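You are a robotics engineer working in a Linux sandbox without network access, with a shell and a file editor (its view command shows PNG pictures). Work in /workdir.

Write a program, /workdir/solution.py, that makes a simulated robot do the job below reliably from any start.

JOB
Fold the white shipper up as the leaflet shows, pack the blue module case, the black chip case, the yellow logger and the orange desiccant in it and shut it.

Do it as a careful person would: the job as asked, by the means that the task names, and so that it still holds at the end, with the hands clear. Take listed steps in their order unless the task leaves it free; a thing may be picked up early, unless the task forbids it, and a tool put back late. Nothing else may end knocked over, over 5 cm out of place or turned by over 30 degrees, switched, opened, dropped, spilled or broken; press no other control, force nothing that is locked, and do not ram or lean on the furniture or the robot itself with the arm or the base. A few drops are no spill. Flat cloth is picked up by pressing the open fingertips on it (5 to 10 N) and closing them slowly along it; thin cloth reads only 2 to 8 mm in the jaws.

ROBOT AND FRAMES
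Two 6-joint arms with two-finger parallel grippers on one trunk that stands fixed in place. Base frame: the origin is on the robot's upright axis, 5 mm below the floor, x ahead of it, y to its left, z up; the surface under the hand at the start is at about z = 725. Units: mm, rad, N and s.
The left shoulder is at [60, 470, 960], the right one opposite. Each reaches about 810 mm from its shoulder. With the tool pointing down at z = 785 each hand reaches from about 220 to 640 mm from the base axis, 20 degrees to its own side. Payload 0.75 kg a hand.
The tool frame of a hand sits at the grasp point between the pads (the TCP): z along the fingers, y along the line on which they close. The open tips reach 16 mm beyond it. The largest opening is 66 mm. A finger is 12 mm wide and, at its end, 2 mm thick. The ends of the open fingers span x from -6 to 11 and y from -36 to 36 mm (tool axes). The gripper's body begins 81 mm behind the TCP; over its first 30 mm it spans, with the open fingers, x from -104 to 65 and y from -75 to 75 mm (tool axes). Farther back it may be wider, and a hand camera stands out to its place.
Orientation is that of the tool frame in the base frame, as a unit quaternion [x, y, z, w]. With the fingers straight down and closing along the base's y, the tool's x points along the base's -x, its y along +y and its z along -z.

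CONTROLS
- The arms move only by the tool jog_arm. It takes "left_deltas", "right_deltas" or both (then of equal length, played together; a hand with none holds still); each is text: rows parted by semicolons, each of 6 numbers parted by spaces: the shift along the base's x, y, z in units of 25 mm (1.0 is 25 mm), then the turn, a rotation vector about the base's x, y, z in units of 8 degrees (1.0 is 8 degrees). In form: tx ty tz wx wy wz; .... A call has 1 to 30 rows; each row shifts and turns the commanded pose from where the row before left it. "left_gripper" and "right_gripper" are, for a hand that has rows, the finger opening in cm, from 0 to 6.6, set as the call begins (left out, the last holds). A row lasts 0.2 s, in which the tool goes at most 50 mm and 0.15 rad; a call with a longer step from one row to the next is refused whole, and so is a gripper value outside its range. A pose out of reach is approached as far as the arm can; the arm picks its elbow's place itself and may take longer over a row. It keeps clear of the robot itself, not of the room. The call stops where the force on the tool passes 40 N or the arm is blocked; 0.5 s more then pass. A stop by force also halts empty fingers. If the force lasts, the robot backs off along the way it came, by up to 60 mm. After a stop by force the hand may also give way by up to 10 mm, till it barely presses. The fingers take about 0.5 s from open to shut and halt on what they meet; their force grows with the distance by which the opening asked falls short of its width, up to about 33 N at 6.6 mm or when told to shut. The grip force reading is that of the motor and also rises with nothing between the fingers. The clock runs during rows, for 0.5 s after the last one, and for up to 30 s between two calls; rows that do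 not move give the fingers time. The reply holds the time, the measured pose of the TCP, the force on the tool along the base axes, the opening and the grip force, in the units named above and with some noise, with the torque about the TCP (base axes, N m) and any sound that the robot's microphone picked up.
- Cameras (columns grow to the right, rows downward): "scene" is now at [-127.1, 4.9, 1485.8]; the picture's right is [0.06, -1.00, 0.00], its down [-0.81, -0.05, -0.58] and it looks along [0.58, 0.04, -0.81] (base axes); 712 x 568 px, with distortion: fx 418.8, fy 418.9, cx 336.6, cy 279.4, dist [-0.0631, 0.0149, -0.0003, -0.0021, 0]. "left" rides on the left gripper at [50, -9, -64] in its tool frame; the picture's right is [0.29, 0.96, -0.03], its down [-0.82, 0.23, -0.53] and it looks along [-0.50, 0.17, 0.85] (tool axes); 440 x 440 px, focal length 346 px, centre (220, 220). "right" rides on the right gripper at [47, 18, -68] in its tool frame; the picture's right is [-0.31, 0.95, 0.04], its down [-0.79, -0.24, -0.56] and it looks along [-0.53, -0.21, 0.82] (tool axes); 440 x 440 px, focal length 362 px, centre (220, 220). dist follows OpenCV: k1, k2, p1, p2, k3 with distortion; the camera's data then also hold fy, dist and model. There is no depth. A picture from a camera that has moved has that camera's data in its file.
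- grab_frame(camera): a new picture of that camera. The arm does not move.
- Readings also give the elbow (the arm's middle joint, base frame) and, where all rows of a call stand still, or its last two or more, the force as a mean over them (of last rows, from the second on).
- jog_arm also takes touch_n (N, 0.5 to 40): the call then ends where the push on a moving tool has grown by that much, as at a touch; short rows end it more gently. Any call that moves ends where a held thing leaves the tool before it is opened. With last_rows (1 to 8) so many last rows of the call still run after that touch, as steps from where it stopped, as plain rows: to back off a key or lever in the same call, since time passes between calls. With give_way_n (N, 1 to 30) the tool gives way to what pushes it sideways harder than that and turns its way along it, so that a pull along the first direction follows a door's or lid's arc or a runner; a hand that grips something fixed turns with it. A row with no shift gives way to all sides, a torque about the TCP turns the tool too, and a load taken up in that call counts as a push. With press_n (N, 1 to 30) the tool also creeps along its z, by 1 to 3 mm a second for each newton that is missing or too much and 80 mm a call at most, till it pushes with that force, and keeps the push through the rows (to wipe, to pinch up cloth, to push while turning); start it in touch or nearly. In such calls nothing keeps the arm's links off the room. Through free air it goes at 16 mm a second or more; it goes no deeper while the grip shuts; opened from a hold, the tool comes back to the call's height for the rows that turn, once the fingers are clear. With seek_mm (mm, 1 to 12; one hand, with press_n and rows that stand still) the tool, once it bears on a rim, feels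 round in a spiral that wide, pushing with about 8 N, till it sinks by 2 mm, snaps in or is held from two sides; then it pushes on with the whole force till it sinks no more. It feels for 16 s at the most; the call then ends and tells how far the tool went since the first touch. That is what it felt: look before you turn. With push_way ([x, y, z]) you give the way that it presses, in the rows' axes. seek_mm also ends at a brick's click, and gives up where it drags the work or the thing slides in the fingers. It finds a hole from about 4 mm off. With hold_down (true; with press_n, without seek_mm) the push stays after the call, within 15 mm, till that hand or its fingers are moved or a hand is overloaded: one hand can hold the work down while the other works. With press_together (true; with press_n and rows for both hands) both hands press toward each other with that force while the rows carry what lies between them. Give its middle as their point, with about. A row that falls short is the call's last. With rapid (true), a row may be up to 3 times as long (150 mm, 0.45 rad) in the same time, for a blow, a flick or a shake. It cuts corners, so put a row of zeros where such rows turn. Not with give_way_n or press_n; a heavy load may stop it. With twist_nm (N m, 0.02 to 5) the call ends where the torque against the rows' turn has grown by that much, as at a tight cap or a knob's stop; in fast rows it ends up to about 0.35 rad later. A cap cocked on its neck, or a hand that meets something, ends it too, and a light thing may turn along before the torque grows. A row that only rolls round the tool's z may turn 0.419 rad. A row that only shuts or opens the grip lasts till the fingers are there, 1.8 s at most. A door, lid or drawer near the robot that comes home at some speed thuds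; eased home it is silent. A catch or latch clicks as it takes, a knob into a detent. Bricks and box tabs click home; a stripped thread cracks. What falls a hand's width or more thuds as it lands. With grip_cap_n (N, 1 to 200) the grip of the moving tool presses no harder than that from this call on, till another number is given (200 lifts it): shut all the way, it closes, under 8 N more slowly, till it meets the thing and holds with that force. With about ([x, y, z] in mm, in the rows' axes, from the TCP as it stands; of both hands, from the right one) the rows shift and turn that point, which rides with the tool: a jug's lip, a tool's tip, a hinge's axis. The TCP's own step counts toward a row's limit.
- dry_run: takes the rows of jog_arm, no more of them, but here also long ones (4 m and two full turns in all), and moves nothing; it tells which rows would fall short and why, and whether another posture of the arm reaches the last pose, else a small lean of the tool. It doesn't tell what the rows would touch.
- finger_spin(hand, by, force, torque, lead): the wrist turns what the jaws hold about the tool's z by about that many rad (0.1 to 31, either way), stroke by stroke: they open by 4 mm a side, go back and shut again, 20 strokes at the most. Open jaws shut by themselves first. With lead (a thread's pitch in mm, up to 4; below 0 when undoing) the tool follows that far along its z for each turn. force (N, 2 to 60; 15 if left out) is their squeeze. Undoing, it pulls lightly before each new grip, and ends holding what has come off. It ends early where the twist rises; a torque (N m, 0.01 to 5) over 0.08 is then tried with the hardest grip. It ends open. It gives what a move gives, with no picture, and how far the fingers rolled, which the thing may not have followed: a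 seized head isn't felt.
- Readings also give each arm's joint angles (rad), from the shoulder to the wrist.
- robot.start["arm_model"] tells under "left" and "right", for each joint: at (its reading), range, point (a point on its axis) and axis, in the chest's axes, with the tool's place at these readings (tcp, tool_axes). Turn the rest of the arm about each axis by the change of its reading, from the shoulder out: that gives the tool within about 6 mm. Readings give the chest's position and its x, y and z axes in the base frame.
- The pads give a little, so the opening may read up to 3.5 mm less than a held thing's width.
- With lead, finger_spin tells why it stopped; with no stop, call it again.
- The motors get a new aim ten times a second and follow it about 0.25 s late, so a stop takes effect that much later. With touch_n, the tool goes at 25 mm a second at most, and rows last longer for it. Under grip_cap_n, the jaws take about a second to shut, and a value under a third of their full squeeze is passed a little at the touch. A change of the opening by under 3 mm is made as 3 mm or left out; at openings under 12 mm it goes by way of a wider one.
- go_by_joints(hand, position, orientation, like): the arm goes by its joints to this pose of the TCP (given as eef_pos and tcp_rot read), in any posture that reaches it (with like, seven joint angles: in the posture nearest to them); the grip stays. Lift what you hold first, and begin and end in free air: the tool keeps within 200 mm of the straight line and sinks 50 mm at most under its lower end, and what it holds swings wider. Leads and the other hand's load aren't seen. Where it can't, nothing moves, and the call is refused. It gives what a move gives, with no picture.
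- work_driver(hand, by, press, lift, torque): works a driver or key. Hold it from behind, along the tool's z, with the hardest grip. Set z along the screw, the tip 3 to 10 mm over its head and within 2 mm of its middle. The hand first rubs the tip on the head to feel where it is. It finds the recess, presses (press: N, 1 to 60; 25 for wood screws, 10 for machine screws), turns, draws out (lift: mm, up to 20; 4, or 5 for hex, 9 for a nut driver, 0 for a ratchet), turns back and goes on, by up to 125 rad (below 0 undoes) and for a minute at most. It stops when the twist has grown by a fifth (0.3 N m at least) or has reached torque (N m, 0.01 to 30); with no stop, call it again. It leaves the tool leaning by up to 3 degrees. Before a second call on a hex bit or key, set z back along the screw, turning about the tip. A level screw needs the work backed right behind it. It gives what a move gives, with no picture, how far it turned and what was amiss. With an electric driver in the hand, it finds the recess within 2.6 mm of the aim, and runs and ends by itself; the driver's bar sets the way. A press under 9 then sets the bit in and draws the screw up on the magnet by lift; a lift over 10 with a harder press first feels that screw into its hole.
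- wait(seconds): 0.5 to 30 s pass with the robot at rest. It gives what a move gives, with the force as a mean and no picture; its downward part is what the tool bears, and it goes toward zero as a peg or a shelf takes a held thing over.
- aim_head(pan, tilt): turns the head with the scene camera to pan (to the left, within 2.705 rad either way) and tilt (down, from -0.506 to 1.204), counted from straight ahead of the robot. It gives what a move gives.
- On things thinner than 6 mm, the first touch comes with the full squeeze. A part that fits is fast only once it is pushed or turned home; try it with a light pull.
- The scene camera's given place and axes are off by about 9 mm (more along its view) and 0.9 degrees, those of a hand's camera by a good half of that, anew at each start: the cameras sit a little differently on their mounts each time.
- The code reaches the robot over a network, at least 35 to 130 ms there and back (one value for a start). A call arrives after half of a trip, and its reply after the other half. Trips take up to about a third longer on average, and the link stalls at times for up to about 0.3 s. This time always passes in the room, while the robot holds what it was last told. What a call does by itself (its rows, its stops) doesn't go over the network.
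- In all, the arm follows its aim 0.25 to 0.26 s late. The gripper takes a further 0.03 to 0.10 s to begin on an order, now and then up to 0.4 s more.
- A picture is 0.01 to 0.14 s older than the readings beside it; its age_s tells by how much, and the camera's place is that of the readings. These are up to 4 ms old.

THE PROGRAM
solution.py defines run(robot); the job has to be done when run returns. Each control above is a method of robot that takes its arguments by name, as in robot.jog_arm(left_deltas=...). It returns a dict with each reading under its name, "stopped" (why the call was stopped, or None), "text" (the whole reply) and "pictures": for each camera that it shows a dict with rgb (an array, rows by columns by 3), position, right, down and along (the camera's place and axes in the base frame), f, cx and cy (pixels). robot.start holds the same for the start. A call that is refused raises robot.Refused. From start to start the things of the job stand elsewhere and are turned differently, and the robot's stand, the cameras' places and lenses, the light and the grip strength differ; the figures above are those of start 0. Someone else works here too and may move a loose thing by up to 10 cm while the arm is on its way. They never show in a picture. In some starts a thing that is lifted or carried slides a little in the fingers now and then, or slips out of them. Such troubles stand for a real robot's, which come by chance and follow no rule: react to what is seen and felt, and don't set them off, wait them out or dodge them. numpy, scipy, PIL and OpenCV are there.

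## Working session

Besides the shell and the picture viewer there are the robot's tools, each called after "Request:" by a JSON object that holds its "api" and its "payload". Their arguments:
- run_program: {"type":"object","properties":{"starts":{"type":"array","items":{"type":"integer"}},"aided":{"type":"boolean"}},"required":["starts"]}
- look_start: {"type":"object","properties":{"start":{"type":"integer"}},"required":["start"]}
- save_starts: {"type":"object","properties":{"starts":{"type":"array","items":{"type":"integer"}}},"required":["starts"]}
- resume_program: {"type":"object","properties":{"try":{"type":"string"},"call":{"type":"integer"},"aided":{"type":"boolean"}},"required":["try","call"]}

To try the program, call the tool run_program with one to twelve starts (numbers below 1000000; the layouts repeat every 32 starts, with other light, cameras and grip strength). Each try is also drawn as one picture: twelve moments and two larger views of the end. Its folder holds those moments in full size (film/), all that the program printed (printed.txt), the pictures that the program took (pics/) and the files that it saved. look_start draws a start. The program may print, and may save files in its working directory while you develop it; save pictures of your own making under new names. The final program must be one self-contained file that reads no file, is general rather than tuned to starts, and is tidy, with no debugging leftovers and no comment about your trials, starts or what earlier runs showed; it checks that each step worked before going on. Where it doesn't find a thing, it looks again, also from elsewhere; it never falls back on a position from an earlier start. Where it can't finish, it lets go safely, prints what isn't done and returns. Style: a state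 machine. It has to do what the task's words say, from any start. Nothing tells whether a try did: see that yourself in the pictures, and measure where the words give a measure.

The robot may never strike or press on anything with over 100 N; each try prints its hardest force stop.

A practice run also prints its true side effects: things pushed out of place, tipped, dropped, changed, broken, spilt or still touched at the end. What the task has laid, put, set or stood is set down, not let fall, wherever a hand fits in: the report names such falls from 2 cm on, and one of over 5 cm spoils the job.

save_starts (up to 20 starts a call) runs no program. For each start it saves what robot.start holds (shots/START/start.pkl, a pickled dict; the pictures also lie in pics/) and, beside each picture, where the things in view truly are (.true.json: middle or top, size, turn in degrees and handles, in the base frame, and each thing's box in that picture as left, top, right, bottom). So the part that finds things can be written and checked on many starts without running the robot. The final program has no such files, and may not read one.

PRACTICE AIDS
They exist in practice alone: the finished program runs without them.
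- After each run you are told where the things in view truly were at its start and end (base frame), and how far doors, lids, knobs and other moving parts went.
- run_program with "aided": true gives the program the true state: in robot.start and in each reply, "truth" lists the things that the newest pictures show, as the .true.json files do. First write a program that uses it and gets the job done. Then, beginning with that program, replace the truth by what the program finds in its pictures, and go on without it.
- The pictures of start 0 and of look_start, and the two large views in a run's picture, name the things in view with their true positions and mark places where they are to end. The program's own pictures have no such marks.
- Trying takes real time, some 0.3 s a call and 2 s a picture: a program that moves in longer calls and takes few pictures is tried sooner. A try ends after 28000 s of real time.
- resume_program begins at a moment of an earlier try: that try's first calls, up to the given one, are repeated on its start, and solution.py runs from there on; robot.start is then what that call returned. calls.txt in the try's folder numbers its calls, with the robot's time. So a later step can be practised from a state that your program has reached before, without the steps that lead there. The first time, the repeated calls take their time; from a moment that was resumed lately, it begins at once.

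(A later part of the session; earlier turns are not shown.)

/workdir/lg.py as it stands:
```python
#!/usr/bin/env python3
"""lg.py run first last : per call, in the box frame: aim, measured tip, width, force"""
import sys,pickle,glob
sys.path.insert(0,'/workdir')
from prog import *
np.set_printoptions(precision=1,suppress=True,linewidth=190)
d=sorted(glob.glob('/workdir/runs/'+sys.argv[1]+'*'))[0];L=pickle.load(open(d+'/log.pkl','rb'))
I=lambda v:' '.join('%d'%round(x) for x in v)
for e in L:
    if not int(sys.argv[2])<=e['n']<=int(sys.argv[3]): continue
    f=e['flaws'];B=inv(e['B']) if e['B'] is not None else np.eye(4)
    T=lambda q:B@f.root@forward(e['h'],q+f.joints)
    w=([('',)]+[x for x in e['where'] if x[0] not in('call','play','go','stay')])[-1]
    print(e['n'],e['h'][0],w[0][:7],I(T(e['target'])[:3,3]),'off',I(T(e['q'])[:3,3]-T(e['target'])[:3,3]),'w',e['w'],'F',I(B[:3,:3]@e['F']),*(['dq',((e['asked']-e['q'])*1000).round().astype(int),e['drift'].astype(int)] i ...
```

Request:
{"api": "run_program", "payload": {"starts": [32,33,36,38,42,49,50,61], "aided": true}}

```text
start 32: the program ran to its end; ended at 991 s after 434 calls; force stops 3, the hardest at 49 N; side effects: shipper roll is still touched; shipper inner is still touched; shipper left side is still touched; picture: runs/116_start32/film.png
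truly, at the start (base frame, mm): white shipper middle [369.0, -32.0, 726.0], turned 9.0 degrees; blue module case middle [428.0, -376.0, 733.0], turned 161.0 degrees; white shipper inside top [369.0, -30.0, 728.0], turned 9.0 degrees; black chip case middle [675.0, 209.0, 734.0], turned -13.0 degrees; yellow logger middle [284.0, -324.0, 734.0], turned -10.0 degrees; orange desiccant middle [325.0, 383.0, 735.0], turned 145.0 degrees; white shipper back wall middle [351.0, 78.0, 726.0], turned to -0.0 degrees (shut 90.0, open 0.0); white shipper lid middle [335.0, 183.0, 726.0], turned to -0.0 degrees (shut 90.0, open 0.0); white shipper left lid wing middle [220.0, 168.0, 726.0], turned to 0.0 degrees (shut 90.0, open 0.0); white shipper left back ear middle [227.0, 58.0, 726.0], turned to 0.0 degrees (shut 90.0, open 0.0); white shipper inner wall middle [395.0, -196.0, 726.0], turned to -0.0 degrees (shut 90.0, open 0.0); white shipper wall top middle [391.0, -169.0, 726.0], turned to -0.0 degrees (shut 90.0, open 0.0); white shipper right lid wing middle [449.0, 204.0, 726.0], turned to 0.0 degrees (shut 90.0, open 0.0); white shipper front wall middle [386.0, -142.0, 726.0], turned to -0.0 degrees (shut 90.0, open 0.0); white shipper right back ear middle [476.0, 97.0, 726.0], turned to 0.0 degrees (shut 90.0, open 0.0); white shipper lid flap middle [319.0, 283.0, 726.0], turned to 0.0 degrees (shut 90.0, open 0.0)
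truly, at the end (base frame, mm): white shipper middle [417.0, -54.0, 726.0], turned 0.0 degrees; blue module case middle [428.0, -376.0, 733.0], turned 161.0 degrees; black chip case middle [675.0, 209.0, 734.0], turned -13.0 degrees; yellow logger middle [284.0, -324.0, 734.0], turned -10.0 degrees; orange desiccant middle [325.0, 383.0, 735.0], turned 145.0 degrees; white shipper left front ear middle [342.0, -138.0, 753.0], turned to 88.5 degrees (shut 90.0, open 0.0); white shipper wall top middle [417.0, -144.0, 777.0], turned to 58.1 degrees (shut 90.0, open 0.0); white shipper inner wall middle [417.0, -118.0, 774.0], turned to 52.4 degrees (shut 90.0, open 0.0); white shipper front wall middle [417.0, -144.0, 751.0], turned to 82.4 degrees (shut 90.0, open 0.0); white shipper left side middle [314.0, -53.0, 751.0], turned to 85.1 degrees (shut 90.0, open 0.0); white shipper right side middle [521.0, -55.0, 751.0], turned to 85.1 degrees (shut 90.0, open 0.0); white shipper right back ear middle [494.0, 29.0, 753.0], turned to 89.0 degrees (shut 90.0, open 0.0); white shipper left back ear middle [342.0, 32.0, 753.0], turned to 85.6 degrees (shut 90.0, open 0.0); white shipper back wall middle [418.0, 57.0, 726.0], turned to -0.0 degrees (shut 90.0, open 0.0); shipper leaflet middle [757.0, -92.0, 857.0], turned -96.0 degrees; white shipper lid middle [419.0, 163.0, 726.0], turned to 0.0 degrees (shut 90.0, open 0.0)
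truly, parts that move: white shipper back wall turns from 90 (shut) to 0 (open) degrees: -0 at the start, -1.1 to 1.6 on the way, -0 at the end; white shipper lid turns from 90 (shut) to 0 (open) degrees: -0 at the start, -0.2 to 1.6 on the way, 0 at the end; white shipper left lid wing turns from 90 (shut) to 0 (open) degrees: 0 at the start, 0 to 0 on the way, 0 at the end; white shipper left back ear turns from 90 (shut) to 0 (open) degrees: 0 at the start, -38.6 to 144.7 on the way, 85.6 at the end; white shipper inner wall turns from 90 (shut) to 0 (open) degrees: -0 at the start, -0 to 92.2 on the way, 52.4 at the end; white shipper wall top turns from 90 (shut) to 0 (open) degrees: -0 at the start, -1.5 to 89.3 on the way, 58.1 at the end; white shipper right lid wing turns from 90 (shut) to 0 (open) degrees: 0 at the start, 0 to 0.2 on the way, 0.1 at the end; white shipper front wall turns from 90 (shut) to 0 (open) degrees: -0 at the start, -0.1 to 92 on the way, 82.4 at the end

start 33: the program ran to its end; ended at 1396 s after 547 calls; force stops 0; side effects: shipper lid is still touched; picture: runs/116_start33/film.png
truly, at the start (base frame, mm): white shipper middle [417.0, -49.0, 723.0], turned -15.0 degrees; blue module case middle [543.0, 409.0, 729.0], turned 127.0 degrees; white shipper inside top [418.0, -48.0, 724.0], turned -15.0 degrees; black chip case middle [328.0, 369.0, 730.0], turned -92.0 degrees; yellow logger middle [348.0, -454.0, 730.0], turned 32.0 degrees; orange desiccant middle [423.0, -309.0, 730.0], turned 84.0 degrees; white shipper wall top middle [382.0, -184.0, 723.0], turned to -0.0 degrees (shut 90.0, open 0.0); white shipper front wall middle [389.0, -157.0, 723.0], turned to -0.0 degrees (shut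 90.0, open 0.0); white shipper inner wall middle [375.0, -211.0, 723.0], turned to -0.0 degrees (shut 90.0, open 0.0); white shipper left front ear middle [267.0, -126.0, 723.0], turned to -0.0 degrees (shut 90.0, open 0.0); white shipper right front ear middle [511.0, -190.0, 723.0], turned to -0.0 degrees (shut 90.0, open 0.0); white shipper left side middle [295.0, -18.0, 723.0], turned to 0.0 degrees (shut 90.0, open 0.0); white shipper right side middle [539.0, -81.0, 723.0], turned to 0.0 degrees (shut 90.0, open 0.0); white shipper left lid wing middle [361.0, 193.0, 723.0], turned to 0.0 degrees (shut 90.0, open 0.0); white shipper left back ear middle [323.0, 90.0, 723.0], turned to 0.0 degrees (shut 90.0, open 0.0); white shipper back wall middle [445.0, 58.0, 723.0], turned to -0.0 degrees (shut 90.0, open 0.0)
truly, at the end (base frame, mm): white shipper middle [420.0, -52.0, 723.0], turned 0.0 degrees; blue module case middle [543.0, 409.0, 729.0], turned 127.0 degrees; white shipper inside top [420.0, -50.0, 724.0], turned 0.0 degrees; black chip case middle [328.0, 369.0, 730.0], turned -92.0 degrees; yellow logger middle [348.0, -454.0, 730.0], turned 32.0 degrees; white shipper back wall middle [421.0, 59.0, 723.0], turned to -0.0 degrees (shut 90.0, open 0.0); white shipper lid middle [422.0, 165.0, 723.0], turned to 0.0 degrees (shut 90.0, open 0.0); white shipper left lid wing middle [324.0, 169.0, 742.0], turned to 87.3 degrees (shut 90.0, open 0.0); white shipper right lid wing middle [518.0, 168.0, 742.0], turned to 91.4 degrees (shut 90.0, open 0.0); white shipper lid flap middle [422.0, 266.0, 728.0], turned to 14.5 degrees (shut 90.0, open 0.0); white shipper left side middle [319.0, -51.0, 747.0], turned to 89.1 degrees (shut 90.0, open 0.0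); white shipper right side middle [522.0, -53.0, 747.0], turned to 88.8 degrees (shut 90.0, open 0.0); white shipper inner wall middle [420.0, -132.0, 749.0], turned to 97.7 degrees (shut 90.0, open 0.0); white shipper wall top middle [420.0, -136.0, 772.0], turned to 81.4 degrees (shut 90.0, open 0.0); shipper leaflet middle [800.0, 5.0, 854.0], turned -99.0 degrees
truly, parts that move: white shipper wall top turns from 90 (shut) to 0 (open) degrees: -0 at the start, -0.4 to 81.9 on the way, 81.4 at the end; white shipper front wall turns from 90 (shut) to 0 (open) degrees: -0 at the start, -0.2 to 93.1 on the way, 89.5 at the end; white shipper inner wall turns from 90 (shut) to 0 (open) degrees: -0 at the start, -0 to 110.4 on the way, 97.7 at the end; white shipper left front ear turns from 90 (shut) to 0 (open) degrees: -0 at the start, -71.4 to 141.4 on the way, 89.6 at the end; white shipper right front ear turns from 90 (shut) to 0 (open) degrees: -0 at the start, -19.8 to 143.9 on the way, 89.6 at the end; white shipper left side turns from 90 (shut) to 0 (open) degrees: 0 at the start, 0 to 158.6 on the way, 89.1 at the end; white shipper right side turns from 90 (shut) to 0 (open) degrees: 0 at the start, 0 to 143.2 on the way, 88.8 at the end; white shipper left lid wing turns from 90 (shut) to 0 (open) degrees: 0 at the start, 0 to 146.8 on the way, 87.3 at the end

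start 36: the program ran to its end; ended at 1374 s after 548 calls; force stops 0; side effects: none; picture: runs/116_start36/film.png
truly, at the start (base frame, mm): white shipper middle [457.0, -125.0, 727.0], turned 35.0 degrees; blue module case middle [607.0, -408.0, 733.0], turned 83.0 degrees; white shipper inside top [456.0, -124.0, 728.0], turned 35.0 degrees; black chip case middle [488.0, 293.0, 734.0], turned -96.0 degrees; yellow logger middle [392.0, 414.0, 734.0], turned -62.0 degrees; orange desiccant middle [303.0, -411.0, 735.0], turned 161.0 degrees; white shipper lid middle [331.0, 52.0, 727.0], turned to 0.0 degrees (shut 90.0, open 0.0); white shipper lid flap middle [273.0, 135.0, 727.0], turned to 0.0 degrees (shut 90.0, open 0.0); white shipper left side middle [354.0, -198.0, 727.0], turned to 0.0 degrees (shut 90.0, open 0.0); white shipper right lid wing middle [424.0, 122.0, 727.0], turned to 0.0 degrees (shut 90.0, open 0.0); white shipper left front ear middle [419.0, -290.0, 727.0], turned to -0.0 degrees (shut 90.0, open 0.0); white shipper left back ear middle [290.0, -107.0, 727.0], turned to 0.0 degrees (shut 90.0, open 0.0); white shipper back wall middle [393.0, -34.0, 727.0], turned to -0.0 degrees (shut 90.0, open 0.0); white shipper left lid wing middle [235.0, -12.0, 727.0], turned to 0.0 degrees (shut 90.0, open 0.0); white shipper right back ear middle [496.0, 38.0, 727.0], turned to 0.0 degrees (shut 90.0, open 0.0); white shipper front wall middle [521.0, -216.0, 727.0], turned to -0.0 degrees (shut 90.0, open 0.0)
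truly, at the end (base frame, mm): yellow logger middle [353.0, 24.0, 737.0], turned -3.0 degrees
truly, parts that move: white shipper lid turns from 90 (shut) to 0 (open) degrees: 0 at the start, -2.3 to 94.7 on the way, 94.6 at the end; white shipper lid flap turns from 90 (shut) to 0 (open) degrees: 0 at the start, 0 to 116.1 on the way, 85.1 at the end; white shipper left side turns from 90 (shut) to 0 (open) degrees: 0 at the start, 0 to 146.2 on the way, 89.6 at the end; white shipper right lid wing turns from 90 (shut) to 0 (open) degrees: 0 at the start, 0 to 145.9 on the way, 87.9 at the end; white shipper left front ear turns from 90 (shut) to 0 (open) degrees: -0 at the start, -27.9 to 131.6 on the way, 89.6 at the end; white shipper left back ear turns from 90 (shut) to 0 (open) degrees: 0 at the start, -27.9 to 147.5 on the way, 89.4 at the end; white shipper back wall turns from 90 (shut) to 0 (open) degrees: -0 at the start, -0.2 to 90.5 on the way, 87.7 at the end; white shipper left lid wing turns from 90 (shut) to 0 (open) degrees: 0 at the start, 0 to 146.2 on the way, 87.9 at the end

start 38: the program ran to its end; ended at 1477 s after 609 calls; force stops 0; side effects: none; picture: runs/116_start38/film.png
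truly, at the start (base frame, mm): white shipper middle [429.0, -38.0, 723.0], turned -7.0 degrees; blue module case middle [392.0, -317.0, 730.0], turned -166.0 degrees; white shipper inside top [429.0, -36.0, 724.0], turned -7.0 degrees; black chip case middle [481.0, -437.0, 731.0], turned -106.0 degrees; yellow logger middle [481.0, 470.0, 730.0], turned 26.0 degrees; orange desiccant middle [434.0, 357.0, 730.0], turned 120.0 degrees; white shipper wall top middle [412.0, -176.0, 723.0], turned to -0.0 degrees (shut 90.0, open 0.0); white shipper front wall middle [416.0, -148.0, 723.0], turned to -0.0 degrees (shut 90.0, open 0.0); white shipper inner wall middle [409.0, -203.0, 723.0], turned to -0.0 degrees (shut 90.0, open 0.0); white shipper left front ear middle [290.0, -134.0, 723.0], turned to -0.0 degrees (shut 90.0, open 0.0); white shipper left back ear middle [317.0, 87.0, 723.0], turned to 0.0 degrees (shut 90.0, open 0.0); white shipper left lid wing middle [340.0, 195.0, 723.0], turned to 0.0 degrees (shut 90.0, open 0.0); white shipper right front ear middle [540.0, -165.0, 723.0], turned to -0.0 degrees (shut 90.0, open 0.0); white shipper back wall middle [442.0, 73.0, 723.0], turned to -0.0 degrees (shut 90.0, open 0.0); white shipper left side middle [304.0, -23.0, 723.0], turned to 0.0 degrees (shut 90.0, open 0.0); white shipper lid middle [455.0, 178.0, 723.0], turned to 0.0 degrees (shut 90.0, open 0.0)
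truly, at the end (base frame, mm): yellow logger middle [428.0, 26.0, 733.0], turned -2.0 degrees
truly, parts that move: white shipper wall top turns from 90 (shut) to 0 (open) degrees: -0 at the start, -0.6 to 91.1 on the way, 89.7 at the end; white shipper front wall turns from 90 (shut) to 0 (open) degrees: -0 at the start, -0.4 to 92 on the way, 89.4 at the end; white shipper inner wall turns from 90 (shut) to 0 (open) degrees: -0 at the start, -0 to 118.6 on the way, 89.5 at the end; white shipper left front ear turns from 90 (shut) to 0 (open) degrees: -0 at the start, -29.8 to 133.6 on the way, 89.6 at the end; white shipper left back ear turns from 90 (shut) to 0 (open) degrees: 0 at the start, -29.8 to 146.6 on the way, 89.5 at the end; white shipper left lid wing turns from 90 (shut) to 0 (open) degrees: 0 at the start, 0 to 145 on the way, 87.9 at the end; white shipper right front ear turns from 90 (shut) to 0 (open) degrees: -0 at the start, -24 to 142.2 on the way, 89.6 at the end; white shipper back wall turns from 90 (shut) to 0 (open) degrees: -0 at the start, -0.3 to 90.5 on the way, 88 at the end

start 42: the program ran to its end; ended at 1582 s after 623 calls; force stops 3, the hardest at 51 N; side effects: none; picture: runs/116_start42/film.png
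truly, at the start (base frame, mm): white shipper middle [477.0, 22.0, 716.0], turned 179.0 degrees; blue module case middle [531.0, 472.0, 723.0], turned 70.0 degrees; white shipper inside top [477.0, 20.0, 717.0], turned 179.0 degrees; black chip case middle [321.0, -405.0, 723.0], turned -74.0 degrees; yellow logger middle [259.0, -496.0, 723.0], turned -22.0 degrees; orange desiccant middle [506.0, 309.0, 724.0], turned 175.0 degrees; white shipper right lid wing middle [357.0, -197.0, 716.0], turned to 0.0 degrees (shut 90.0, open 0.0); white shipper right back ear middle [349.0, -87.0, 716.0], turned to 0.0 degrees (shut 90.0, open 0.0); white shipper lid middle [473.0, -196.0, 716.0], turned to 0.0 degrees (shut 90.0, open 0.0); white shipper back wall middle [475.0, -90.0, 716.0], turned to -0.0 degrees (shut 90.0, open 0.0); white shipper right front ear middle [353.0, 136.0, 716.0], turned to -0.0 degrees (shut 90.0, open 0.0); white shipper right side middle [351.0, 24.0, 716.0], turned to 0.0 degrees (shut 90.0, open 0.0); white shipper lid flap middle [471.0, -297.0, 716.0], turned to 0.0 degrees (shut 90.0, open 0.0); white shipper front wall middle [479.0, 133.0, 716.0], turned to -0.0 degrees (shut 90.0, open 0.0); white shipper wall top middle [479.0, 161.0, 716.0], turned to -0.0 degrees (shut 90.0, open 0.0); white shipper left lid wing middle [589.0, -201.0, 716.0], turned to 0.0 degrees (shut 90.0, open 0.0)
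truly, at the end (base frame, mm): white shipper middle [375.0, 46.0, 716.0], turned 171.0 degrees; blue module case middle [417.0, 87.0, 726.0], turned -19.0 degrees; white shipper inside top [375.0, 44.0, 717.0], turned 171.0 degrees; black chip case middle [410.0, 14.0, 726.0], turned 167.0 degrees; yellow logger middle [334.0, 44.0, 726.0], turned -10.0 degrees; orange desiccant middle [323.0, 99.0, 727.0], turned -169.0 degrees; white shipper right back ear middle [288.0, -26.0, 740.0], turned to 86.1 degrees (shut 90.0, open 0.0); white shipper right lid wing middle [253.0, -82.0, 825.0], turned to 81.1 degrees (shut 90.0, open 0.0); white shipper right side middle [275.0, 63.0, 740.0], turned to 89.6 degrees (shut 90.0, open 0.0); white shipper back wall middle [357.0, -61.0, 728.0], turned to 29.5 degrees (shut 90.0, open 0.0); white shipper lid middle [349.0, -114.0, 815.0], turned to 37.0 degrees (shut 90.0, open 0.0); white shipper lid flap middle [346.0, -132.0, 904.0], turned to 66.6 degrees (shut 90.0, open 0.0); white shipper right front ear middle [317.0, 140.0, 740.0], turned to 89.6 degrees (shut 90.0, open 0.0); white shipper wall top middle [389.0, 128.0, 765.0], turned to 93.4 degrees (shut 90.0, open 0.0); white shipper inner wall middle [388.0, 125.0, 740.0], turned to 85.7 degrees (shut 90.0, open 0.0); white shipper left lid wing middle [444.0, -113.0, 825.0], turned to 100.0 degrees (shut 90.0, open 0.0)
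truly, parts that move: white shipper right lid wing turns from 90 (shut) to 0 (open) degrees: 0 at the start, 0 to 159.7 on the way, 81.1 at the end; white shipper right back ear turns from 90 (shut) to 0 (open) degrees: 0 at the start, -77 to 144.6 on the way, 86.1 at the end; white shipper lid turns from 90 (shut) to 0 (open) degrees: 0 at the start, -2.5 to 39.9 on the way, 37 at the end; white shipper back wall turns from 90 (shut) to 0 (open) degrees: -0 at the start, -0.1 to 90.6 on the way, 29.5 at the end; white shipper right front ear turns from 90 (shut) to 0 (open) degrees: -0 at the start, -77.1 to 138.4 on the way, 89.6 at the end; white shipper right side turns from 90 (shut) to 0 (open) degrees: 0 at the start, 0 to 160.3 on the way, 89.6 at the end; white shipper lid flap turns from 90 (shut) to 0 (open) degrees: 0 at the start, 0 to 131.3 on the way, 66.6 at the end; white shipper front wall turns from 90 (shut) to 0 (open) degrees: -0 at the start, -0.2 to 91.3 on the way, 89.4 at the end

start 49: the program ran to its end; ended at 1117 s after 443 calls; force stops 0; side effects: none; picture: runs/116_start49/film.png
truly, at the start (base frame, mm): white shipper middle [423.0, -8.0, 712.0], turned -3.0 degrees; blue module case middle [681.0, -298.0, 720.0], turned -11.0 degrees; white shipper inside top [424.0, -6.0, 714.0], turned -3.0 degrees; black chip case middle [409.0, 381.0, 720.0], turned 117.0 degrees; yellow logger middle [619.0, 363.0, 721.0], turned -29.0 degrees; orange desiccant middle [530.0, -361.0, 721.0], turned 20.0 degrees; white shipper left front ear middle [292.0, -113.0, 712.0], turned to -0.0 degrees (shut 90.0, open 0.0); white shipper front wall middle [417.0, -119.0, 712.0], turned to -0.0 degrees (shut 90.0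, open 0.0); white shipper wall top middle [416.0, -146.0, 712.0], turned to -0.0 degrees (shut 90.0, open 0.0); white shipper inner wall middle [414.0, -174.0, 712.0], turned to -0.0 degrees (shut 90.0, open 0.0); white shipper left back ear middle [304.0, 110.0, 712.0], turned to 0.0 degrees (shut 90.0, open 0.0); white shipper left side middle [297.0, -1.0, 712.0], turned to 0.0 degrees (shut 90.0, open 0.0); white shipper left lid wing middle [320.0, 219.0, 712.0], turned to 0.0 degrees (shut 90.0, open 0.0); white shipper back wall middle [429.0, 104.0, 712.0], turned to -0.0 degrees (shut 90.0, open 0.0); white shipper lid middle [435.0, 209.0, 712.0], turned to 0.0 degrees (shut 90.0, open 0.0); white shipper right front ear middle [543.0, -127.0, 712.0], turned to -0.0 degrees (shut 90.0, open 0.0)
truly, at the end (base frame, mm): white shipper middle [411.0, -53.0, 713.0], turned 3.0 degrees; blue module case middle [681.0, -298.0, 720.0], turned -11.0 degrees; white shipper inside top [410.0, -51.0, 714.0], turned 3.0 degrees; black chip case middle [422.0, 489.0, 720.0], turned 150.0 degrees; yellow logger middle [619.0, 363.0, 721.0], turned -29.0 degrees; orange desiccant middle [530.0, -361.0, 721.0], turned 20.0 degrees; white shipper lid flap middle [397.0, 265.0, 718.0], turned to 14.4 degrees (shut 90.0, open 0.0); white shipper left lid wing middle [303.0, 163.0, 731.0], turned to 87.3 degrees (shut 90.0, open 0.0)
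truly, parts that move: white shipper left front ear turns from 90 (shut) to 0 (open) degrees: -0 at the start, -27.6 to 135.4 on the way, 89.6 at the end; white shipper front wall turns from 90 (shut) to 0 (open) degrees: -0 at the start, -0 to 93.1 on the way, 89.5 at the end; white shipper wall top turns from 90 (shut) to 0 (open) degrees: -0 at the start, -1.3 to 82.8 on the way, 82.7 at the end; white shipper inner wall turns from 90 (shut) to 0 (open) degrees: -0 at the start, -0 to 110.3 on the way, 96.4 at the end; white shipper left back ear turns from 90 (shut) to 0 (open) degrees: 0 at the start, -27.6 to 147.5 on the way, 87.6 at the end; white shipper left side turns from 90 (shut) to 0 (open) degrees: 0 at the start, 0 to 146 on the way, 88.9 at the end; white shipper left lid wing turns from 90 (shut) to 0 (open) degrees: 0 at the start, 0 to 146.4 on the way, 87.3 at the end; white shipper back wall turns from 90 (shut) to 0 (open) degrees: -0 at the start, -0.4 to 0.8 on the way, -0 at the end

start 50: the program ran to its end; ended at 1516 s after 622 calls; force stops 0; side effects: none; picture: runs/116_start50/film.png
truly, at the start (base frame, mm): white shipper middle [418.0, -39.0, 729.0], turned 19.0 degrees; blue module case middle [283.0, -306.0, 737.0], turned -154.0 degrees; white shipper inside top [418.0, -38.0, 731.0], turned 19.0 degrees; black chip case middle [374.0, 347.0, 737.0], turned 28.0 degrees; yellow logger middle [580.0, -325.0, 737.0], turned 108.0 degrees; orange desiccant middle [272.0, 447.0, 738.0], turned -30.0 degrees; white shipper front wall middle [454.0, -145.0, 729.0], turned to -0.0 degrees (shut 90.0, open 0.0); white shipper left front ear middle [334.0, -186.0, 729.0], turned to -0.0 degrees (shut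 90.0, open 0.0); white shipper wall top middle [462.0, -171.0, 729.0], turned to -0.0 degrees (shut 90.0, open 0.0); white shipper inner wall middle [471.0, -197.0, 729.0], turned to -0.0 degrees (shut 90.0, open 0.0); white shipper left side middle [299.0, -79.0, 729.0], turned to 0.0 degrees (shut 90.0, open 0.0); white shipper lid middle [349.0, 167.0, 729.0], turned to 0.0 degrees (shut 90.0, open 0.0); white shipper right front ear middle [573.0, -106.0, 729.0], turned to -0.0 degrees (shut 90.0, open 0.0); white shipper left lid wing middle [238.0, 133.0, 729.0], turned to 0.0 degrees (shut 90.0, open 0.0); white shipper lid flap middle [317.0, 263.0, 729.0], turned to 0.0 degrees (shut 90.0, open 0.0); white shipper right side middle [538.0, 1.0, 729.0], turned to 0.0 degrees (shut 90.0, open 0.0)
truly, at the end (base frame, mm): white shipper middle [424.0, -54.0, 729.0], turned -1.0 degrees; blue module case middle [427.0, -426.0, 737.0], turned -149.0 degrees; white shipper inside top [424.0, -53.0, 731.0], turned -1.0 degrees; black chip case middle [417.0, 464.0, 737.0], turned 30.0 degrees; yellow logger middle [429.0, -547.0, 737.0], turned 150.0 degrees; orange desiccant middle [272.0, 447.0, 738.0], turned -30.0 degrees; white shipper lid flap middle [431.0, 236.0, 804.0], turned to 67.2 degrees (shut 90.0, open 0.0); white shipper left lid wing middle [331.0, 157.0, 775.0], turned to 86.1 degrees (shut 90.0, open 0.0); white shipper wall top middle [421.0, -138.0, 778.0], turned to 92.8 degrees (shut 90.0, open 0.0)
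truly, parts that move: white shipper front wall turns from 90 (shut) to 0 (open) degrees: -0 at the start, -0 to 92.8 on the way, 89.4 at the end; white shipper left front ear turns from 90 (shut) to 0 (open) degrees: -0 at the start, -28.8 to 131.7 on the way, 89.6 at the end; white shipper wall top turns from 90 (shut) to 0 (open) degrees: -0 at the start, -0.5 to 92.8 on the way, 92.8 at the end; white shipper inner wall turns from 90 (shut) to 0 (open) degrees: -0 at the start, -0 to 110.4 on the way, 86.4 at the end; white shipper left side turns from 90 (shut) to 0 (open) degrees: 0 at the start, 0 to 147 on the way, 89.6 at the end; white shipper lid turns from 90 (shut) to 0 (open) degrees: 0 at the start, -0.1 to 73.4 on the way, 20.1 at the end; white shipper right front ear turns from 90 (shut) to 0 (open) degrees: -0 at the start, -24.9 to 143 on the way, 89.6 at the end; white shipper left lid wing turns from 90 (shut) to 0 (open) degrees: 0 at the start, 0 to 144.9 on the way, 86.1 at the end

start 61: the program ran to its end; ended at 1355 s after 585 calls; force stops 0; side effects: none; picture: runs/116_start61/film.png
truly, at the start (base frame, mm): white shipper middle [366.0, -42.0, 730.0], turned 36.0 degrees; blue module case middle [474.0, 363.0, 737.0], turned 166.0 degrees; white shipper inside top [365.0, -41.0, 732.0], turned 36.0 degrees; black chip case middle [536.0, -277.0, 738.0], turned 38.0 degrees; yellow logger middle [450.0, -350.0, 738.0], turned 145.0 degrees; orange desiccant middle [280.0, 401.0, 738.0], turned 120.0 degrees; white shipper right back ear middle [403.0, 121.0, 730.0], turned to 0.0 degrees (shut 90.0, open 0.0); white shipper right lid wing middle [330.0, 204.0, 730.0], turned to 0.0 degrees (shut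 90.0, open 0.0); white shipper back wall middle [300.0, 48.0, 730.0], turned to -0.0 degrees (shut 90.0, open 0.0); white shipper lid middle [238.0, 134.0, 730.0], turned to -0.0 degrees (shut 90.0, open 0.0); white shipper right side middle [468.0, 32.0, 730.0], turned to 0.0 degrees (shut 90.0, open 0.0); white shipper lid flap middle [178.0, 216.0, 730.0], turned to 0.0 degrees (shut 90.0, open 0.0); white shipper left side middle [263.0, -116.0, 730.0], turned to 0.0 degrees (shut 90.0, open 0.0); white shipper left front ear middle [330.0, -207.0, 730.0], turned to -0.0 degrees (shut 90.0, open 0.0); white shipper right front ear middle [534.0, -59.0, 730.0], turned to -0.0 degrees (shut 90.0, open 0.0); white shipper front wall middle [431.0, -132.0, 730.0], turned to -0.0 degrees (shut 90.0, open 0.0)
truly, at the end (base frame, mm): white shipper middle [417.0, -56.0, 730.0], turned 2.0 degrees; blue module case middle [474.0, 363.0, 737.0], turned 166.0 degrees; white shipper inside top [417.0, -54.0, 732.0], turned 2.0 degrees; black chip case middle [417.0, -458.0, 738.0], turned 30.0 degrees; yellow logger middle [450.0, -350.0, 738.0], turned 145.0 degrees; orange desiccant middle [280.0, 401.0, 738.0], turned 120.0 degrees; white shipper lid flap middle [407.0, 236.0, 805.0], turned to 63.8 degrees (shut 90.0, open 0.0); white shipper left lid wing middle [312.0, 150.0, 777.0], turned to 88.1 degrees (shut 90.0, open 0.0); white shipper lid middle [410.0, 157.0, 758.0], turned to 19.7 degrees (shut 90.0, open 0.0)
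truly, parts that move: white shipper right back ear turns from 90 (shut) to 0 (open) degrees: 0 at the start, -20.2 to 149.9 on the way, 88.7 at the end; white shipper right lid wing turns from 90 (shut) to 0 (open) degrees: 0 at the start, 0 to 145.8 on the way, 86.7 at the end; white shipper back wall turns from 90 (shut) to 0 (open) degrees: -0 at the start, -2 to 0.8 on the way, -0.2 at the end; white shipper lid turns from 90 (shut) to 0 (open) degrees: -0 at the start, -0.1 to 73.6 on the way, 19.7 at the end; white shipper right side turns from 90 (shut) to 0 (open) degrees: 0 at the start, 0 to 143.4 on the way, 89.4 at the end; white shipper lid flap turns from 90 (shut) to 0 (open) degrees: 0 at the start, 0 to 114.8 on the way, 63.8 at the end; white shipper left side turns from 90 (shut) to 0 (open) degrees: 0 at the start, 0 to 146.8 on the way, 89.4 at the end; white shipper left front ear turns from 90 (shut) to 0 (open) degrees: -0 at the start, -28.2 to 131.8 on the way, 89.6 at the end
```

```bash
cd /workdir; ./oo.py | cut -c1-700
```

```text
== 116_start32 |59squar |75sides |134ears |184fron |251squa |262lock 
   SETBACK 293 the inner wall does not go down [lock, 1657, roll_over, 1635] L310:wt=93/52,iw=12/54 |311squa |322lock !342stopped in row 3 (right hand): the force on the to 
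   SETBACK 342 row 3 right hand: the force on the tool passed its limit at 49 N the readings are from [lock, 1657, roll_over, 1627, g L359:wt=92/52 |360squa |362lock !382stopped in row 3 (right hand): the force on the to 
   SETBACK 382 row 3 right hand: the force on the tool passed its limit at 43 N the readings are from [lock, 1657, roll_over, 1627, g L399:wt=94/52 |400squa L411:iw=9/54 |411lock !431stopped in row 3 (right hand): the force on the to 
   SETBACK 431 row 3 right hand: the force on the tool passed its limit at 48 N the readings are from [lock, 1657, roll_over, 1627, g
== 116_start33 |60squar |76sides |138ears |188fron L235:wt=11/27,iw=43/18 |235lock !252slid !262ckck |271wing 
   SETBACK 382 flap will not stay folded [wings, 1671, set_folds, 1542] |400squa |411wing 
   SETBACK 442 flap will not stay folded [wings, 1671, set_folds, 1542] |460squa |462wing 
   SETBACK 493 flap will not stay folded [wings, 1671, set_folds, 1542] |511squa |513wing 
   SETBACK 544 flap will not stay folded [wings, 1671, set_folds, 1542]
== 116_start36 |73squar |89sides L165:fbe=-15/-44 |169squa |189ears |237fron |272squa |283lock !306slid !324ckck |333wing |426back |455squa |466pack |520shut |548None
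== 116_start38 |61squar |77sides |148squa |159ears |215fron |278lock !295slid !307ckck |316wing !326stopped in row 13 (right hand): the arm was blocke 
   SETBACK 331 row 13 right hand: the arm was blocked hand on something outside [wings, 1667, start_folds, 1264, lift, 1254] |349squa |360wing |458squa |478back L507:l=14/-2 |507squa |527pack |581shut |609None
== 116_start42 |60squar |76sides L160:fbe=-15/-44 |160ears |202fron |249lock !263slid !269slid !278ckck |287wing L367:fw=56/26 L393:fw=53/26 |413back |442squa |453pack |507shut !520stopped in row 15 (left hand): the force on the to 
   SETBACK 520 row 15 left hand: the force on the tool passed its limit at 51 N the readings are from [shut, 1761, play, 885, play, 9 |537squa L548:iw=103/87 |548shut !559stopped in row 17 (left hand): the force on the to 
   SETBACK 559 row 17 left hand: the force on the tool passed its limit at 44 N the readings are from [shut, 1761, play, 885, play, 9 L576:f=71/52 |576squa |587shut !599stopped in row 15 (left hand): the force on the to 
   SETBACK 599 row 15 left hand: the force on the tool passed its limit at 47 N the readings are from [shut, 1761, play, 885, play, 9 |616squa 
   SETBACK 620 the shipper has moved [square, 1525, drag, 1320, hover, 1156]
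== 116_start49 |74squar |90sides L155:fbe=-15/-37 |155ears |197fron |228lock !245slid !256ckck |265wing L359:nw=63/87,0.61 L374:f=93/14,nw=62/87,0.61,[ 5.5 -7.2] L383:0.69,[ 3.8 -8.8] L384:0.66,[ 4.9 -8.4] 
   SETBACK 384 near wing will not stay folded [wings, 1671, set_folds, 1542] L401:f=103/14,nw=64/87,[10.9 -3.6] L402:0.74,[11.3 -3.1] |402squa L404:0.74,[11.3 -3.1] |404wing L406:f=108/14,ns=63/89,nw=58/87,0.61,[24.8 43.9] 
   SETBACK 406 the shipper has moved [wings, 1669, hold, 1163, hover, 1156] L423:0.52,[24.8 43.9] 
   SETBACK 423 the shipper does not look as it should [recover, 1429, look2, 35, look, 1144] L440:0.52,[24.8 43.9] 
   SETBACK 440 the shipper does not look as it should [recover, 1429, look2, 35, look, 1144]
== 116_start50 item 60 black None item 62 black None |90squar |106side |155ears |205fron L252:wt=3/26,iw=55/18 |252lock !269slid !280ckck |289wing 
   SETBACK 369 far wing and near wing will not come up [wings, 1667, start_folds, 1263] |387squa |398wing |481back 
   SETBACK 510 the back wall does not come up [back_wall, 1723] |541squa |552back 
   SETBACK 571 the back wall does not come up [back_wall, 1723] |589squa |600back 
   SETBACK 619 the back wall does not come up [back_wall, 1723]
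== 116_start61 
   SETBACK 58 the pictures of the blank do not agree [survey, 1463] |146squa |176side |226ears |276fron |323lock !340slid !357ckck |366wing |475back 
   SETBACK 504 the back wall does not come up [back_wall, 1723] |522squa |524back 
   SETBACK 543 the back wall does not come up [back_wall, 1723] |561squa |563back 
   SETBACK 582 the back wall does not come up [back_wall, 1723]
```

```bash
cd /workdir && for s in 50 61; do grep -A100 " wings" runs/116_start$s/out.txt | grep -v "^  !!" | cut -c1-110 | head -32 | tr '\n' '|' ; echo; grep "be=" runs/116_start$s/out.txt | tail -1; done; ./lg.py 116_start61 488 500 | cut -c1-100; R=runs/116_start61; ls $R/film | tr '\n' ' '; ls $R/p4[7-9]*.png $R/p50*.png | xargs -n1 basename | tr '\n' ' '
```

```text
289 wings|  look 305 fw=18/18 nbe=88/74 nw=7/6|  look 321 fw=27/31 nw=9/10|  look 337 fw=32/34 nw=9/9|  look 353 fw=32/33 nw=9/10|  look 369 fw=33/33 nw=10/10|  SETBACK 369 far wing and near wing will not come up [('wings', 1667), ('start_folds', 1263)]|372 recover|386 clear|387 square|  look 398 ns=94/89 nbe=88/74|398 wings|  look 414 fw=37/35 nbe=88/74 nw=16/16|  look 430 f=31/37 nbe=88/74|  look 466 f=58/61 fw=88/88 nbe=88/74 nw=90/86|  look 478 f=68/71 fw=88/88 nbe=88/74|481 back_wall|  look 483 fw=88 nbe=88/74|  look 499 bw=3/-2 l=10/17 nbe=88/75|  look 510 bw=4 l=14|  SETBACK 510 the back wall does not come up [('back_wall', 1723)]|513 recover|527 clear|  item 530 yello [ 574. -333.] err [-5.5 -8. ] -1 [-1.6  0.4]|541 square|  look 552 ns=95/90 nbe=88/75|552 back_wall|  look 571 bw=3 l=16/20|  SETBACK 571 the back wall does not come up [('back_wall', 1723)]|574 recover|588 clear|589 square|
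  look 600 ns=95/90 nbe=88/75
366 wings|  look 382 wt=90/80 iw=90/99 fw=17/17 nw=5/6|  look 398 wt=90/80 iw=90/99 fw=26/29 nw=11/12|  look 414 wt=90/80 iw=90/99 fw=30/34 nw=22/23|  look 430 wt=90/80 iw=90/99 f=33/37|  look 461 wt=90/80 iw=90/99 f=59/62 fw=87/87 nbe=88/74 nw=92/88|  look 472 wt=90/80 iw=90/99 f=65/68 nbe=88/74|475 back_wall|  look 493 bw=2/-2 l=11/17 nbe=88/76|  look 504 bw=3 l=13/18|  SETBACK 504 the back wall does not come up [('back_wall', 1723)]|507 recover|521 clear|522 square|524 back_wall|  look 543 bw=3 l=15|  SETBACK 543 the back wall does not come up [('back_wall', 1723)]|546 recover|560 clear|561 square|563 back_wall|  look 582 bw=2 l=16/20|  SETBACK 582 the back wall does not come up [('back_wall', 1723)]|
  look 493 bw=2/-2 l=11/17 nbe=88/76
489 l back_wa 0 270 132 off 0 2 -2 w 2.2 F 7 -7 -4
490 l back_wa 0 270 132 off 0 1 -1 w 49.8 F 7 -6 -1
491 l back_wa 0 265 184 off -1 -1 -1 w 49.8 F 0 -1 -4
492 l rest -43 581 262 off 0 1 -1 w 65.8 F 5 -1 0
494 l travel 0 349 130 off -1 1 -1 w 65.8 F 2 0 2
495 l land 0 349 60 off 1 1 0 w 65.8 F -3 1 4
496 l raise_l 0 27 211 off 2 93 -1 w 65.8 F -3 5 1
497 l raise_l 0 27 211 off 1 -1 1 w 65.8 F -5 6 0
499 l back_wa 0 249 96 off 0 0 -1 w 65.7 F -2 0 2
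500 l back_wa 0 344 132 off 1 1 -3 w 65.8 F 6 -1 -5
00_0s.png 01_161s.png 02_404s.png 03_619s.png 04_846s.png 05_984s.png 06_1089s.png 07_1231s.png 08_1259s.png 09_1306s.png 10_1320s.png 11_1355s.png p472.png p477.png p483.png p493.png p504.png p504xs.png p505xl.png p506xr.png 
```

```bash
cd /workdir && for s in 32 33 36 38 42 49 50 61; do echo -n "$s: "; sed -n '/ sides/,/ front_wall/p' runs/116_start$s/out.txt | grep look | sed 's/  look//' | cut -c1-100 | tr '\n' '|' ; echo; done; cat lk.py | cut -c1-200
```

```text
32:  91 fs=14 ns=11/12| 107 fs=27 ns=28/29| 134 fs=85/85 ffe=-7/-7 fbe=-15/-7 ns=93/89 nfe=-19/-20 nbe=-20/-20| 148 fs=83/82 ffe=76/76 fbe=-15/-7 ns=89/85 nfe=74/75| 156 fbe=-15/-7 ns=83/80 nfe=77/85| 161 fbe=-7/-7| 181 fs=80/79 fbe=90/90 ns=87/84 nbe=87/86|
33:  92 fs=17 ns=20/22| 125 fs=85/85 ffe=-9/-8 fbe=-15/-8 ns=83/80 nfe=-27/-25 nbe=-25/-26| 138 fbe=-15/-8 ns=95/95 nfe=-33/-40 nbe=-34/-40| 152 fs=82/81 ffe=74/78 fbe=-15/-8 ns=89/85 nfe=80/84| 160 fs=78/78 ffe=96/86 fbe=-15/-8| 165 ffe=96/86 fbe=-9/-8| 185 fs=79/80 ffe=96/86 fbe=90/89 ns=87/83 nbe=88/86|
36:  105 fs=8 ns=12/13| 121 fs=16 ns=32/33| 152 fs=85/85 ffe=-8/-7 fbe=-15/-7 ns=90/87 nfe=-14/-13 nbe=-13/-13| 165 fs=95/96 ffe=-44/-44 fbe=-15/-44| 169 fbe=-44| 180 fs=89| 189 ns=90/87| 209 fs=87/88 ffe=78/79 ns=86/84 nfe=78/78| 234 fs=81/81 fbe=89/88 ns=85/82 nbe=89/88|
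38:  93 fs=14 ns=15/15| 109 fs=28 ns=23/23| 144 fs=85/86 ffe=-13/-11 fbe=-15/-11 ns=92/88 nfe=-13/-14 nbe=-15/-14| 148 fbe=-12| 159 ns=92/88| 179 fs=84/83 ffe=74/77 ns=88/84 nfe=79/79| 187 fs=80/80 ffe=81/85| 192 fs=80/80| 212 fs=79/80 fbe=90/90 ns=86/82 nbe=88/87|
42:  92 fs=14 ns=10/11| 108 fs=29 ns=33/34| 140 fs=84/86 ffe=-11/-9 fbe=-15/-9 ns=74/70 nfe=-12/-11 nbe=-12/-12| 160 fs=96/96 ffe=-45/-44 fbe=-15/-44 ns=96/96 nfe=-40/-44 nbe=-39/-44| 174 fs=90/90 ffe=77/80 fbe=-15/-44 ns=90/86 nfe=77/82| 179 fbe=-45/-44| 199 fs=82/82 fbe=89/88 ns=88/84 nbe=88/86|
49:  106 fs=9 ns=15/17| 122 fs=23 ns=24/25| 155 fs=96/94 ffe=-37/-37 fbe=-15/-37 ns=90/87 nfe=-15/-13 nbe=-13/-13| 169 fs=87/87 ffe=78/81 fbe=-15/-37 ns=85/82 nfe=80/80| 174 fs=88/87 fbe=-38/-37| 194 fs=83/81 fbe=89/89 ns=85/81 nbe=90/88|
50:  122 fs=18 ns=21/22| 155 fs=86/86 ffe=-12/-11 fbe=-15 ns=92/87 nfe=-15/-14 nbe=-15/-14| 169 fs=83/83 ffe=75/78 fbe=-15 ns=88/84 nfe=78/78| 177 fs=78/78 ffe=82/85 fbe=-15| 182 fbe=-12/-11| 202 fs=81/81 fbe=89/89 ns=85/82 nbe=88/86|
61:  192 fs=18 ns=22/23| 226 fs=86/85 ffe=-9/-8 fbe=-15/-8 ns=92/88 nfe=-15/-14 nbe=-14/-14| 240 fs=81/80 ffe=76/79 fbe=-15/-8 ns=88/84 nfe=78/78| 248 fs=80/79 ffe=81/84 fbe=-15/-8| 253 fbe=-9/-8| 273 fs=80/79 fbe=90/89 ns=85/82 nbe=88/87|
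#!/usr/bin/env python3
"""lk.py run call [name] : overlay of true-fold edges on a look; score curve of one fold"""
import sys,pickle,glob
sys.path.insert(0,'/workdir')
from prog import *
np.set_printoptions(precision=2,suppress=True,linewidth=190)
d=sorted(glob.glob('/workdir/runs/'+sys.argv[1]+'*'))[0]
v,box,T,t,bias=pickle.load(open(f'{d}/look{int(sys.argv[2]):03d}.pkl','rb'))
folds={**box.folds,**T};frame=search_shipper(v,box.frame,folds);seen=inv(v.camera)@frame
e=v.edges(seen,folds);found,normal,good,shown=v.match(seen,e,1.4);u=v.pixels(apply(seen,[0,40,20])).astype(int);o=u-[125,85];K=5
im=cv2.resize(v.rgb[o[1]:o[1]+165,o[0]:o[0]+250,::-1],None,fx=K,fy=K,interpolation=cv2.INTER_CUBIC)
for p,g,s,st in zip(v.pixels(apply(seen,e.place)),good,shown,e.step):
    if s: cv2.circle(im,tuple(((p-o+.5)*K).astype(int)),1,((0,255,0) if st else (255,128,0)) if g>1 else (0,0,255),-1)
cv2.imwrite('/workdir/v/a.png',im)
print('loose',{n:(round(box.folds[n]),T.get(n)) for n in box.loose})
for name in sys.argv[3:]:
    print(name,*[f'{a}:%d/%d'%v.support(seen,{**folds,name:a},[name],1.0) for a in range(-60,111,10)])
```

```bash
cd /workdir && sed -n '/^class View/,/^def lid_is_down/p' src/3_vision.py
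```

```text
class View:
    """A picture, the pose of its camera and the part of it that the robot does not cover."""

    def __init__(self, picture, camera, parts=()):
        self.rgb, self.camera = np.asarray(picture['rgb']), camera
        self.focal = np.array([picture['f'], picture.get('fy') or picture['f']])
        self.centre = np.array([picture['cx'], picture['cy']]) - 0.5
        self.lens = np.array(picture.get('dist', np.zeros(5)), float)
        self.gray = cv2.GaussianBlur(self.rgb.min(2).astype(np.float32), (0, 0), 0.6) + 5
        free = np.zeros(self.gray.shape, np.uint8)
        free[4:-4, 4:-4] = 1
        for part in parts:
            points = apply(inv(camera), part)
            ahead = points[points[:, 2] > 10]
            if len(ahead) > 2:
                cv2.fillConvexPoly(free, cv2.convexHull(self.pixels(ahead).astype(np.int32)), 0)
        self.free = free > 0

    def pixels(self, points):
        """Where points of the camera's frame show."""
        x, y = np.moveaxis(points[..., :2] / np.maximum(points[..., 2:], 1), -1, 0)
        if self.lens.any():
            k1, k2, p1, p2, k3 = self.lens
            x, y = x.clip(-2, 2), y.clip(-2, 2)
            r = np.minimum(x * x + y * y, 3)
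            x, y = x * k + 2 * p1 * x * y + p2 * (r + 2 * x * x), y * k + 2 * p2 * x * y + p1 * (r + 2 * y * y)
        return np.stack([x, y], -1) * self.focal + self.centre

    def cells(self, pixels):
        rows, columns = self.gray.shape
        whole = np.rint(pixels).astype(int)
        return whole[..., 1].clip(0, rows - 1), whole[..., 0].clip(0, columns - 1)

    def edges(self, seen, folds, only=NAMES):
        """The shipper's borders, where `seen` is its pose in the camera's frame."""
        return shipper_edges(folds, inv(seen)[:3, 3], self.focal[0], only)

    def best(self, candidates, edges, play):
        """The candidate for `seen` that has most card inside the outline and table outside it."""
        some = np.flatnonzero(edges.step)[::3]
        band = np.array([edges.place[some] + s * play * edges.across[some] for s in (-1, 1)]).reshape(-1, 3)
        level, scores = np.log(cv2.GaussianBlur(self.gray, (0, 0), 1.5)), []
        for batch in np.array_split(candidates, len(candidates) // 1000 + 1):
            cells = self.cells(self.pixels(band @ batch[:, :3, :3].transpose(0, 2, 1) + batch[:, None, :3, 3]))
            inside, outside = np.split(level[cells], 2, 1)
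            free = np.logical_and(*np.split(self.free[cells], 2, 1))
            scores.append(((inside - outside).clip(-0.2, 0.35) * free).sum(1))
        return candidates[np.concatenate(scores).argmax()]

    def match(self, seen, edges, reach):
        """For each border point: the edge's pixel, its normal, how clear it is, whether it is in view."""
        at = self.pixels(apply(seen, edges.place))
        normal = unit(self.pixels(apply(seen, edges.place + edges.across)) - at)
        offsets = np.arange(-reach, reach + 0.01, 0.2)
        gray = []
        for side in (-1, 0, 1):
            p = at[:, None] + (offsets + side * edges.breadth[:, None])[..., None] * normal[:, None]
            gray.append(map_coordinates(self.gray, [p[..., 1], p[..., 0]], order=3, prefilter=False))
        inner, middle, outer = gray
        groove = (inner + outer) / 2 - middle - 0.3 * np.abs(inner - outer)
        strength = np.where(edges.step[:, None], inner - outer, np.maximum(groove, 0.4 * (outer - inner)))
        peak = (strength * (1 - 0.3 * (offsets / max(reach, 5)) ** 2)).argmax(1)
        found = at + offsets[peak][:, None] * normal
        shown = self.free[self.cells(at)] & self.free[self.cells(found)]
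        clear = strength.max(1) / (middle.max(1) + 1) / np.where(edges.step, 0.07, 0.035)
        return found, normal, clear * (shown & (peak > 0) & (peak < len(offsets) - 1)), shown

    def misfit(self, seen, edges, reach):
        """A function of `seen` and the folds: the borders' distances from the edges found near them."""
        found, normal, clear, _ = self.match(seen, edges, reach)
        good = clear > 1

        def distances(other, folds=None):
            place = edges.place if folds is None else folded(folds, edges.panel, edges.flat)
            return ((self.pixels(apply(other, place[good])) - found[good]) * normal[good]).sum(1)
        return distances

    def support(self, seen, folds, only=NAMES, reach=1.4, full=1):
        """How many border points lie on an edge, faint ones counting less, and how many are in view."""
        clear, shown = self.match(seen, self.edges(seen, folds, only), reach)[2:]
        return np.minimum(clear[clear > 1] / full, 1).sum(), shown.sum()

    def hides(self, frame, folds, name):
        """Whether the robot covers most of a panel."""
        border = folded(folds, *(column[RIM[0] == NAMES.index(name)] for column in RIM[:2]))
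        return self.free[self.cells(self.pixels(apply(inv(self.camera) @ frame, border)))].mean() < 0.5

    def from_above(self, image, middle, span, height, scale):
        """An image of this view, laid out on a level plane: rows along x, columns along y."""
        x, y = np.meshgrid(*[np.arange(m - s, m + s, scale) for m, s in zip(middle, span)], indexing='ij')
        at = self.pixels(apply(inv(self.camera), np.stack([x, y, x * 0 + height], -1))).astype(np.float32)
        return cv2.remap(image, at[..., 0], at[..., 1], cv2.INTER_LINEAR)


def solve(residuals, start, noise):
    """A robust fit of unknowns that are each expected within 1 of zero."""
    def cost(x):
        r = residuals(x) / noise
        return np.r_[np.sign(r) * np.sqrt(np.log1p(r * r)), x]
    return least_squares(cost, start, method='lm', xtol=1e-4, ftol=1e-5).x


def slides(xs, ys, yaws):
    """Every combination of shifts and turns in the table's plane."""
    grid = corners(xs, ys, rad(yaws))
    out = np.tile(np.eye(4), (len(grid), 1, 1))
    out[:, :3, :3], out[:, :2, 3] = turn(grid * [0, 0, 1]), grid[:, :2]
    return out


def around(half, step):
    return np.arange(-half, half + step / 2, step)


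def fit_shipper(view, frame, folds, loose=(), only=NAMES):
    """Refines the shipper's place on the table and the angles of the loose creases."""
    def state(x):
        angles = {name: folds[name] + 5 * d for name, d in zip(loose, x[3:])}
        return frame @ pose(rz(0.04 * x[2]), [8 * x[0], 8 * x[1], 0]), {**folds, **angles}

    def seen(x):
        placed, angles = state(x)
        return inv(view.camera) @ placed, angles

    x = np.zeros(3 + len(loose))
    for reach in (2, 1.4) if loose else (4, 2, 1.4):
        distances = view.misfit(seen(x)[0], view.edges(*seen(x), only), reach)
        x = solve(lambda x: distances(*seen(x)), x, reach / 3)
    return state(x)


def search_shipper(view, frame, folds, span=None, yaws=around(42, 6), only=NAMES):
    """Looks for the shipper round a place: roughly over a span, if one is given, and then finely."""
    seen = inv(view.camera) @ frame
    if span:
        seen = view.best(seen @ slides(around(span[0], 14), around(span[1], 14), yaws),
                         view.edges(seen, folds, only), 14)
    seen = view.best(seen @ slides(around(16, 4), around(16, 4), around(6, 1)), view.edges(seen, folds, only), 5)
    return fit_shipper(view, view.camera @ seen, folds, only=only)[0]


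def find_fold(view, frame, folds, name, limits, only):
    """The angle of one crease at which the borders of the panels given lie best on edges."""
    angles = np.arange(*limits, 2.0)
    found, shown = np.transpose([view.support(inv(view.camera) @ frame, {**folds, name: angle}, only, 1.2, 4)
                                 for angle in angles])
    return angles[np.argmax((found - 0.3 * shown) / (shown.max() + 12) - np.abs(angles - folds[name]) / 600)]


def measure_shipper(view, frame, folds, limits):
    """The share of its borders that lie on edges, the shipper's place and its folds, each within its limits."""
    loose, folds = [name for name in NAMES if name in limits], dict(folds)
    for k, name in enumerate(loose):
        known = [panel for panel in hanging_on([name]) if panel not in hanging_on(loose[k + 1:])]
        folds[name] = find_fold(view, frame, folds, name, limits[name], known + [PANELS[name].parent])
    frame, folds = fit_shipper(view, frame, folds, loose)
    found, shown = view.support(inv(view.camera) @ frame, folds)
    return found / max(shown, 50), frame, folds


def lid_is_down(view, frame):
```

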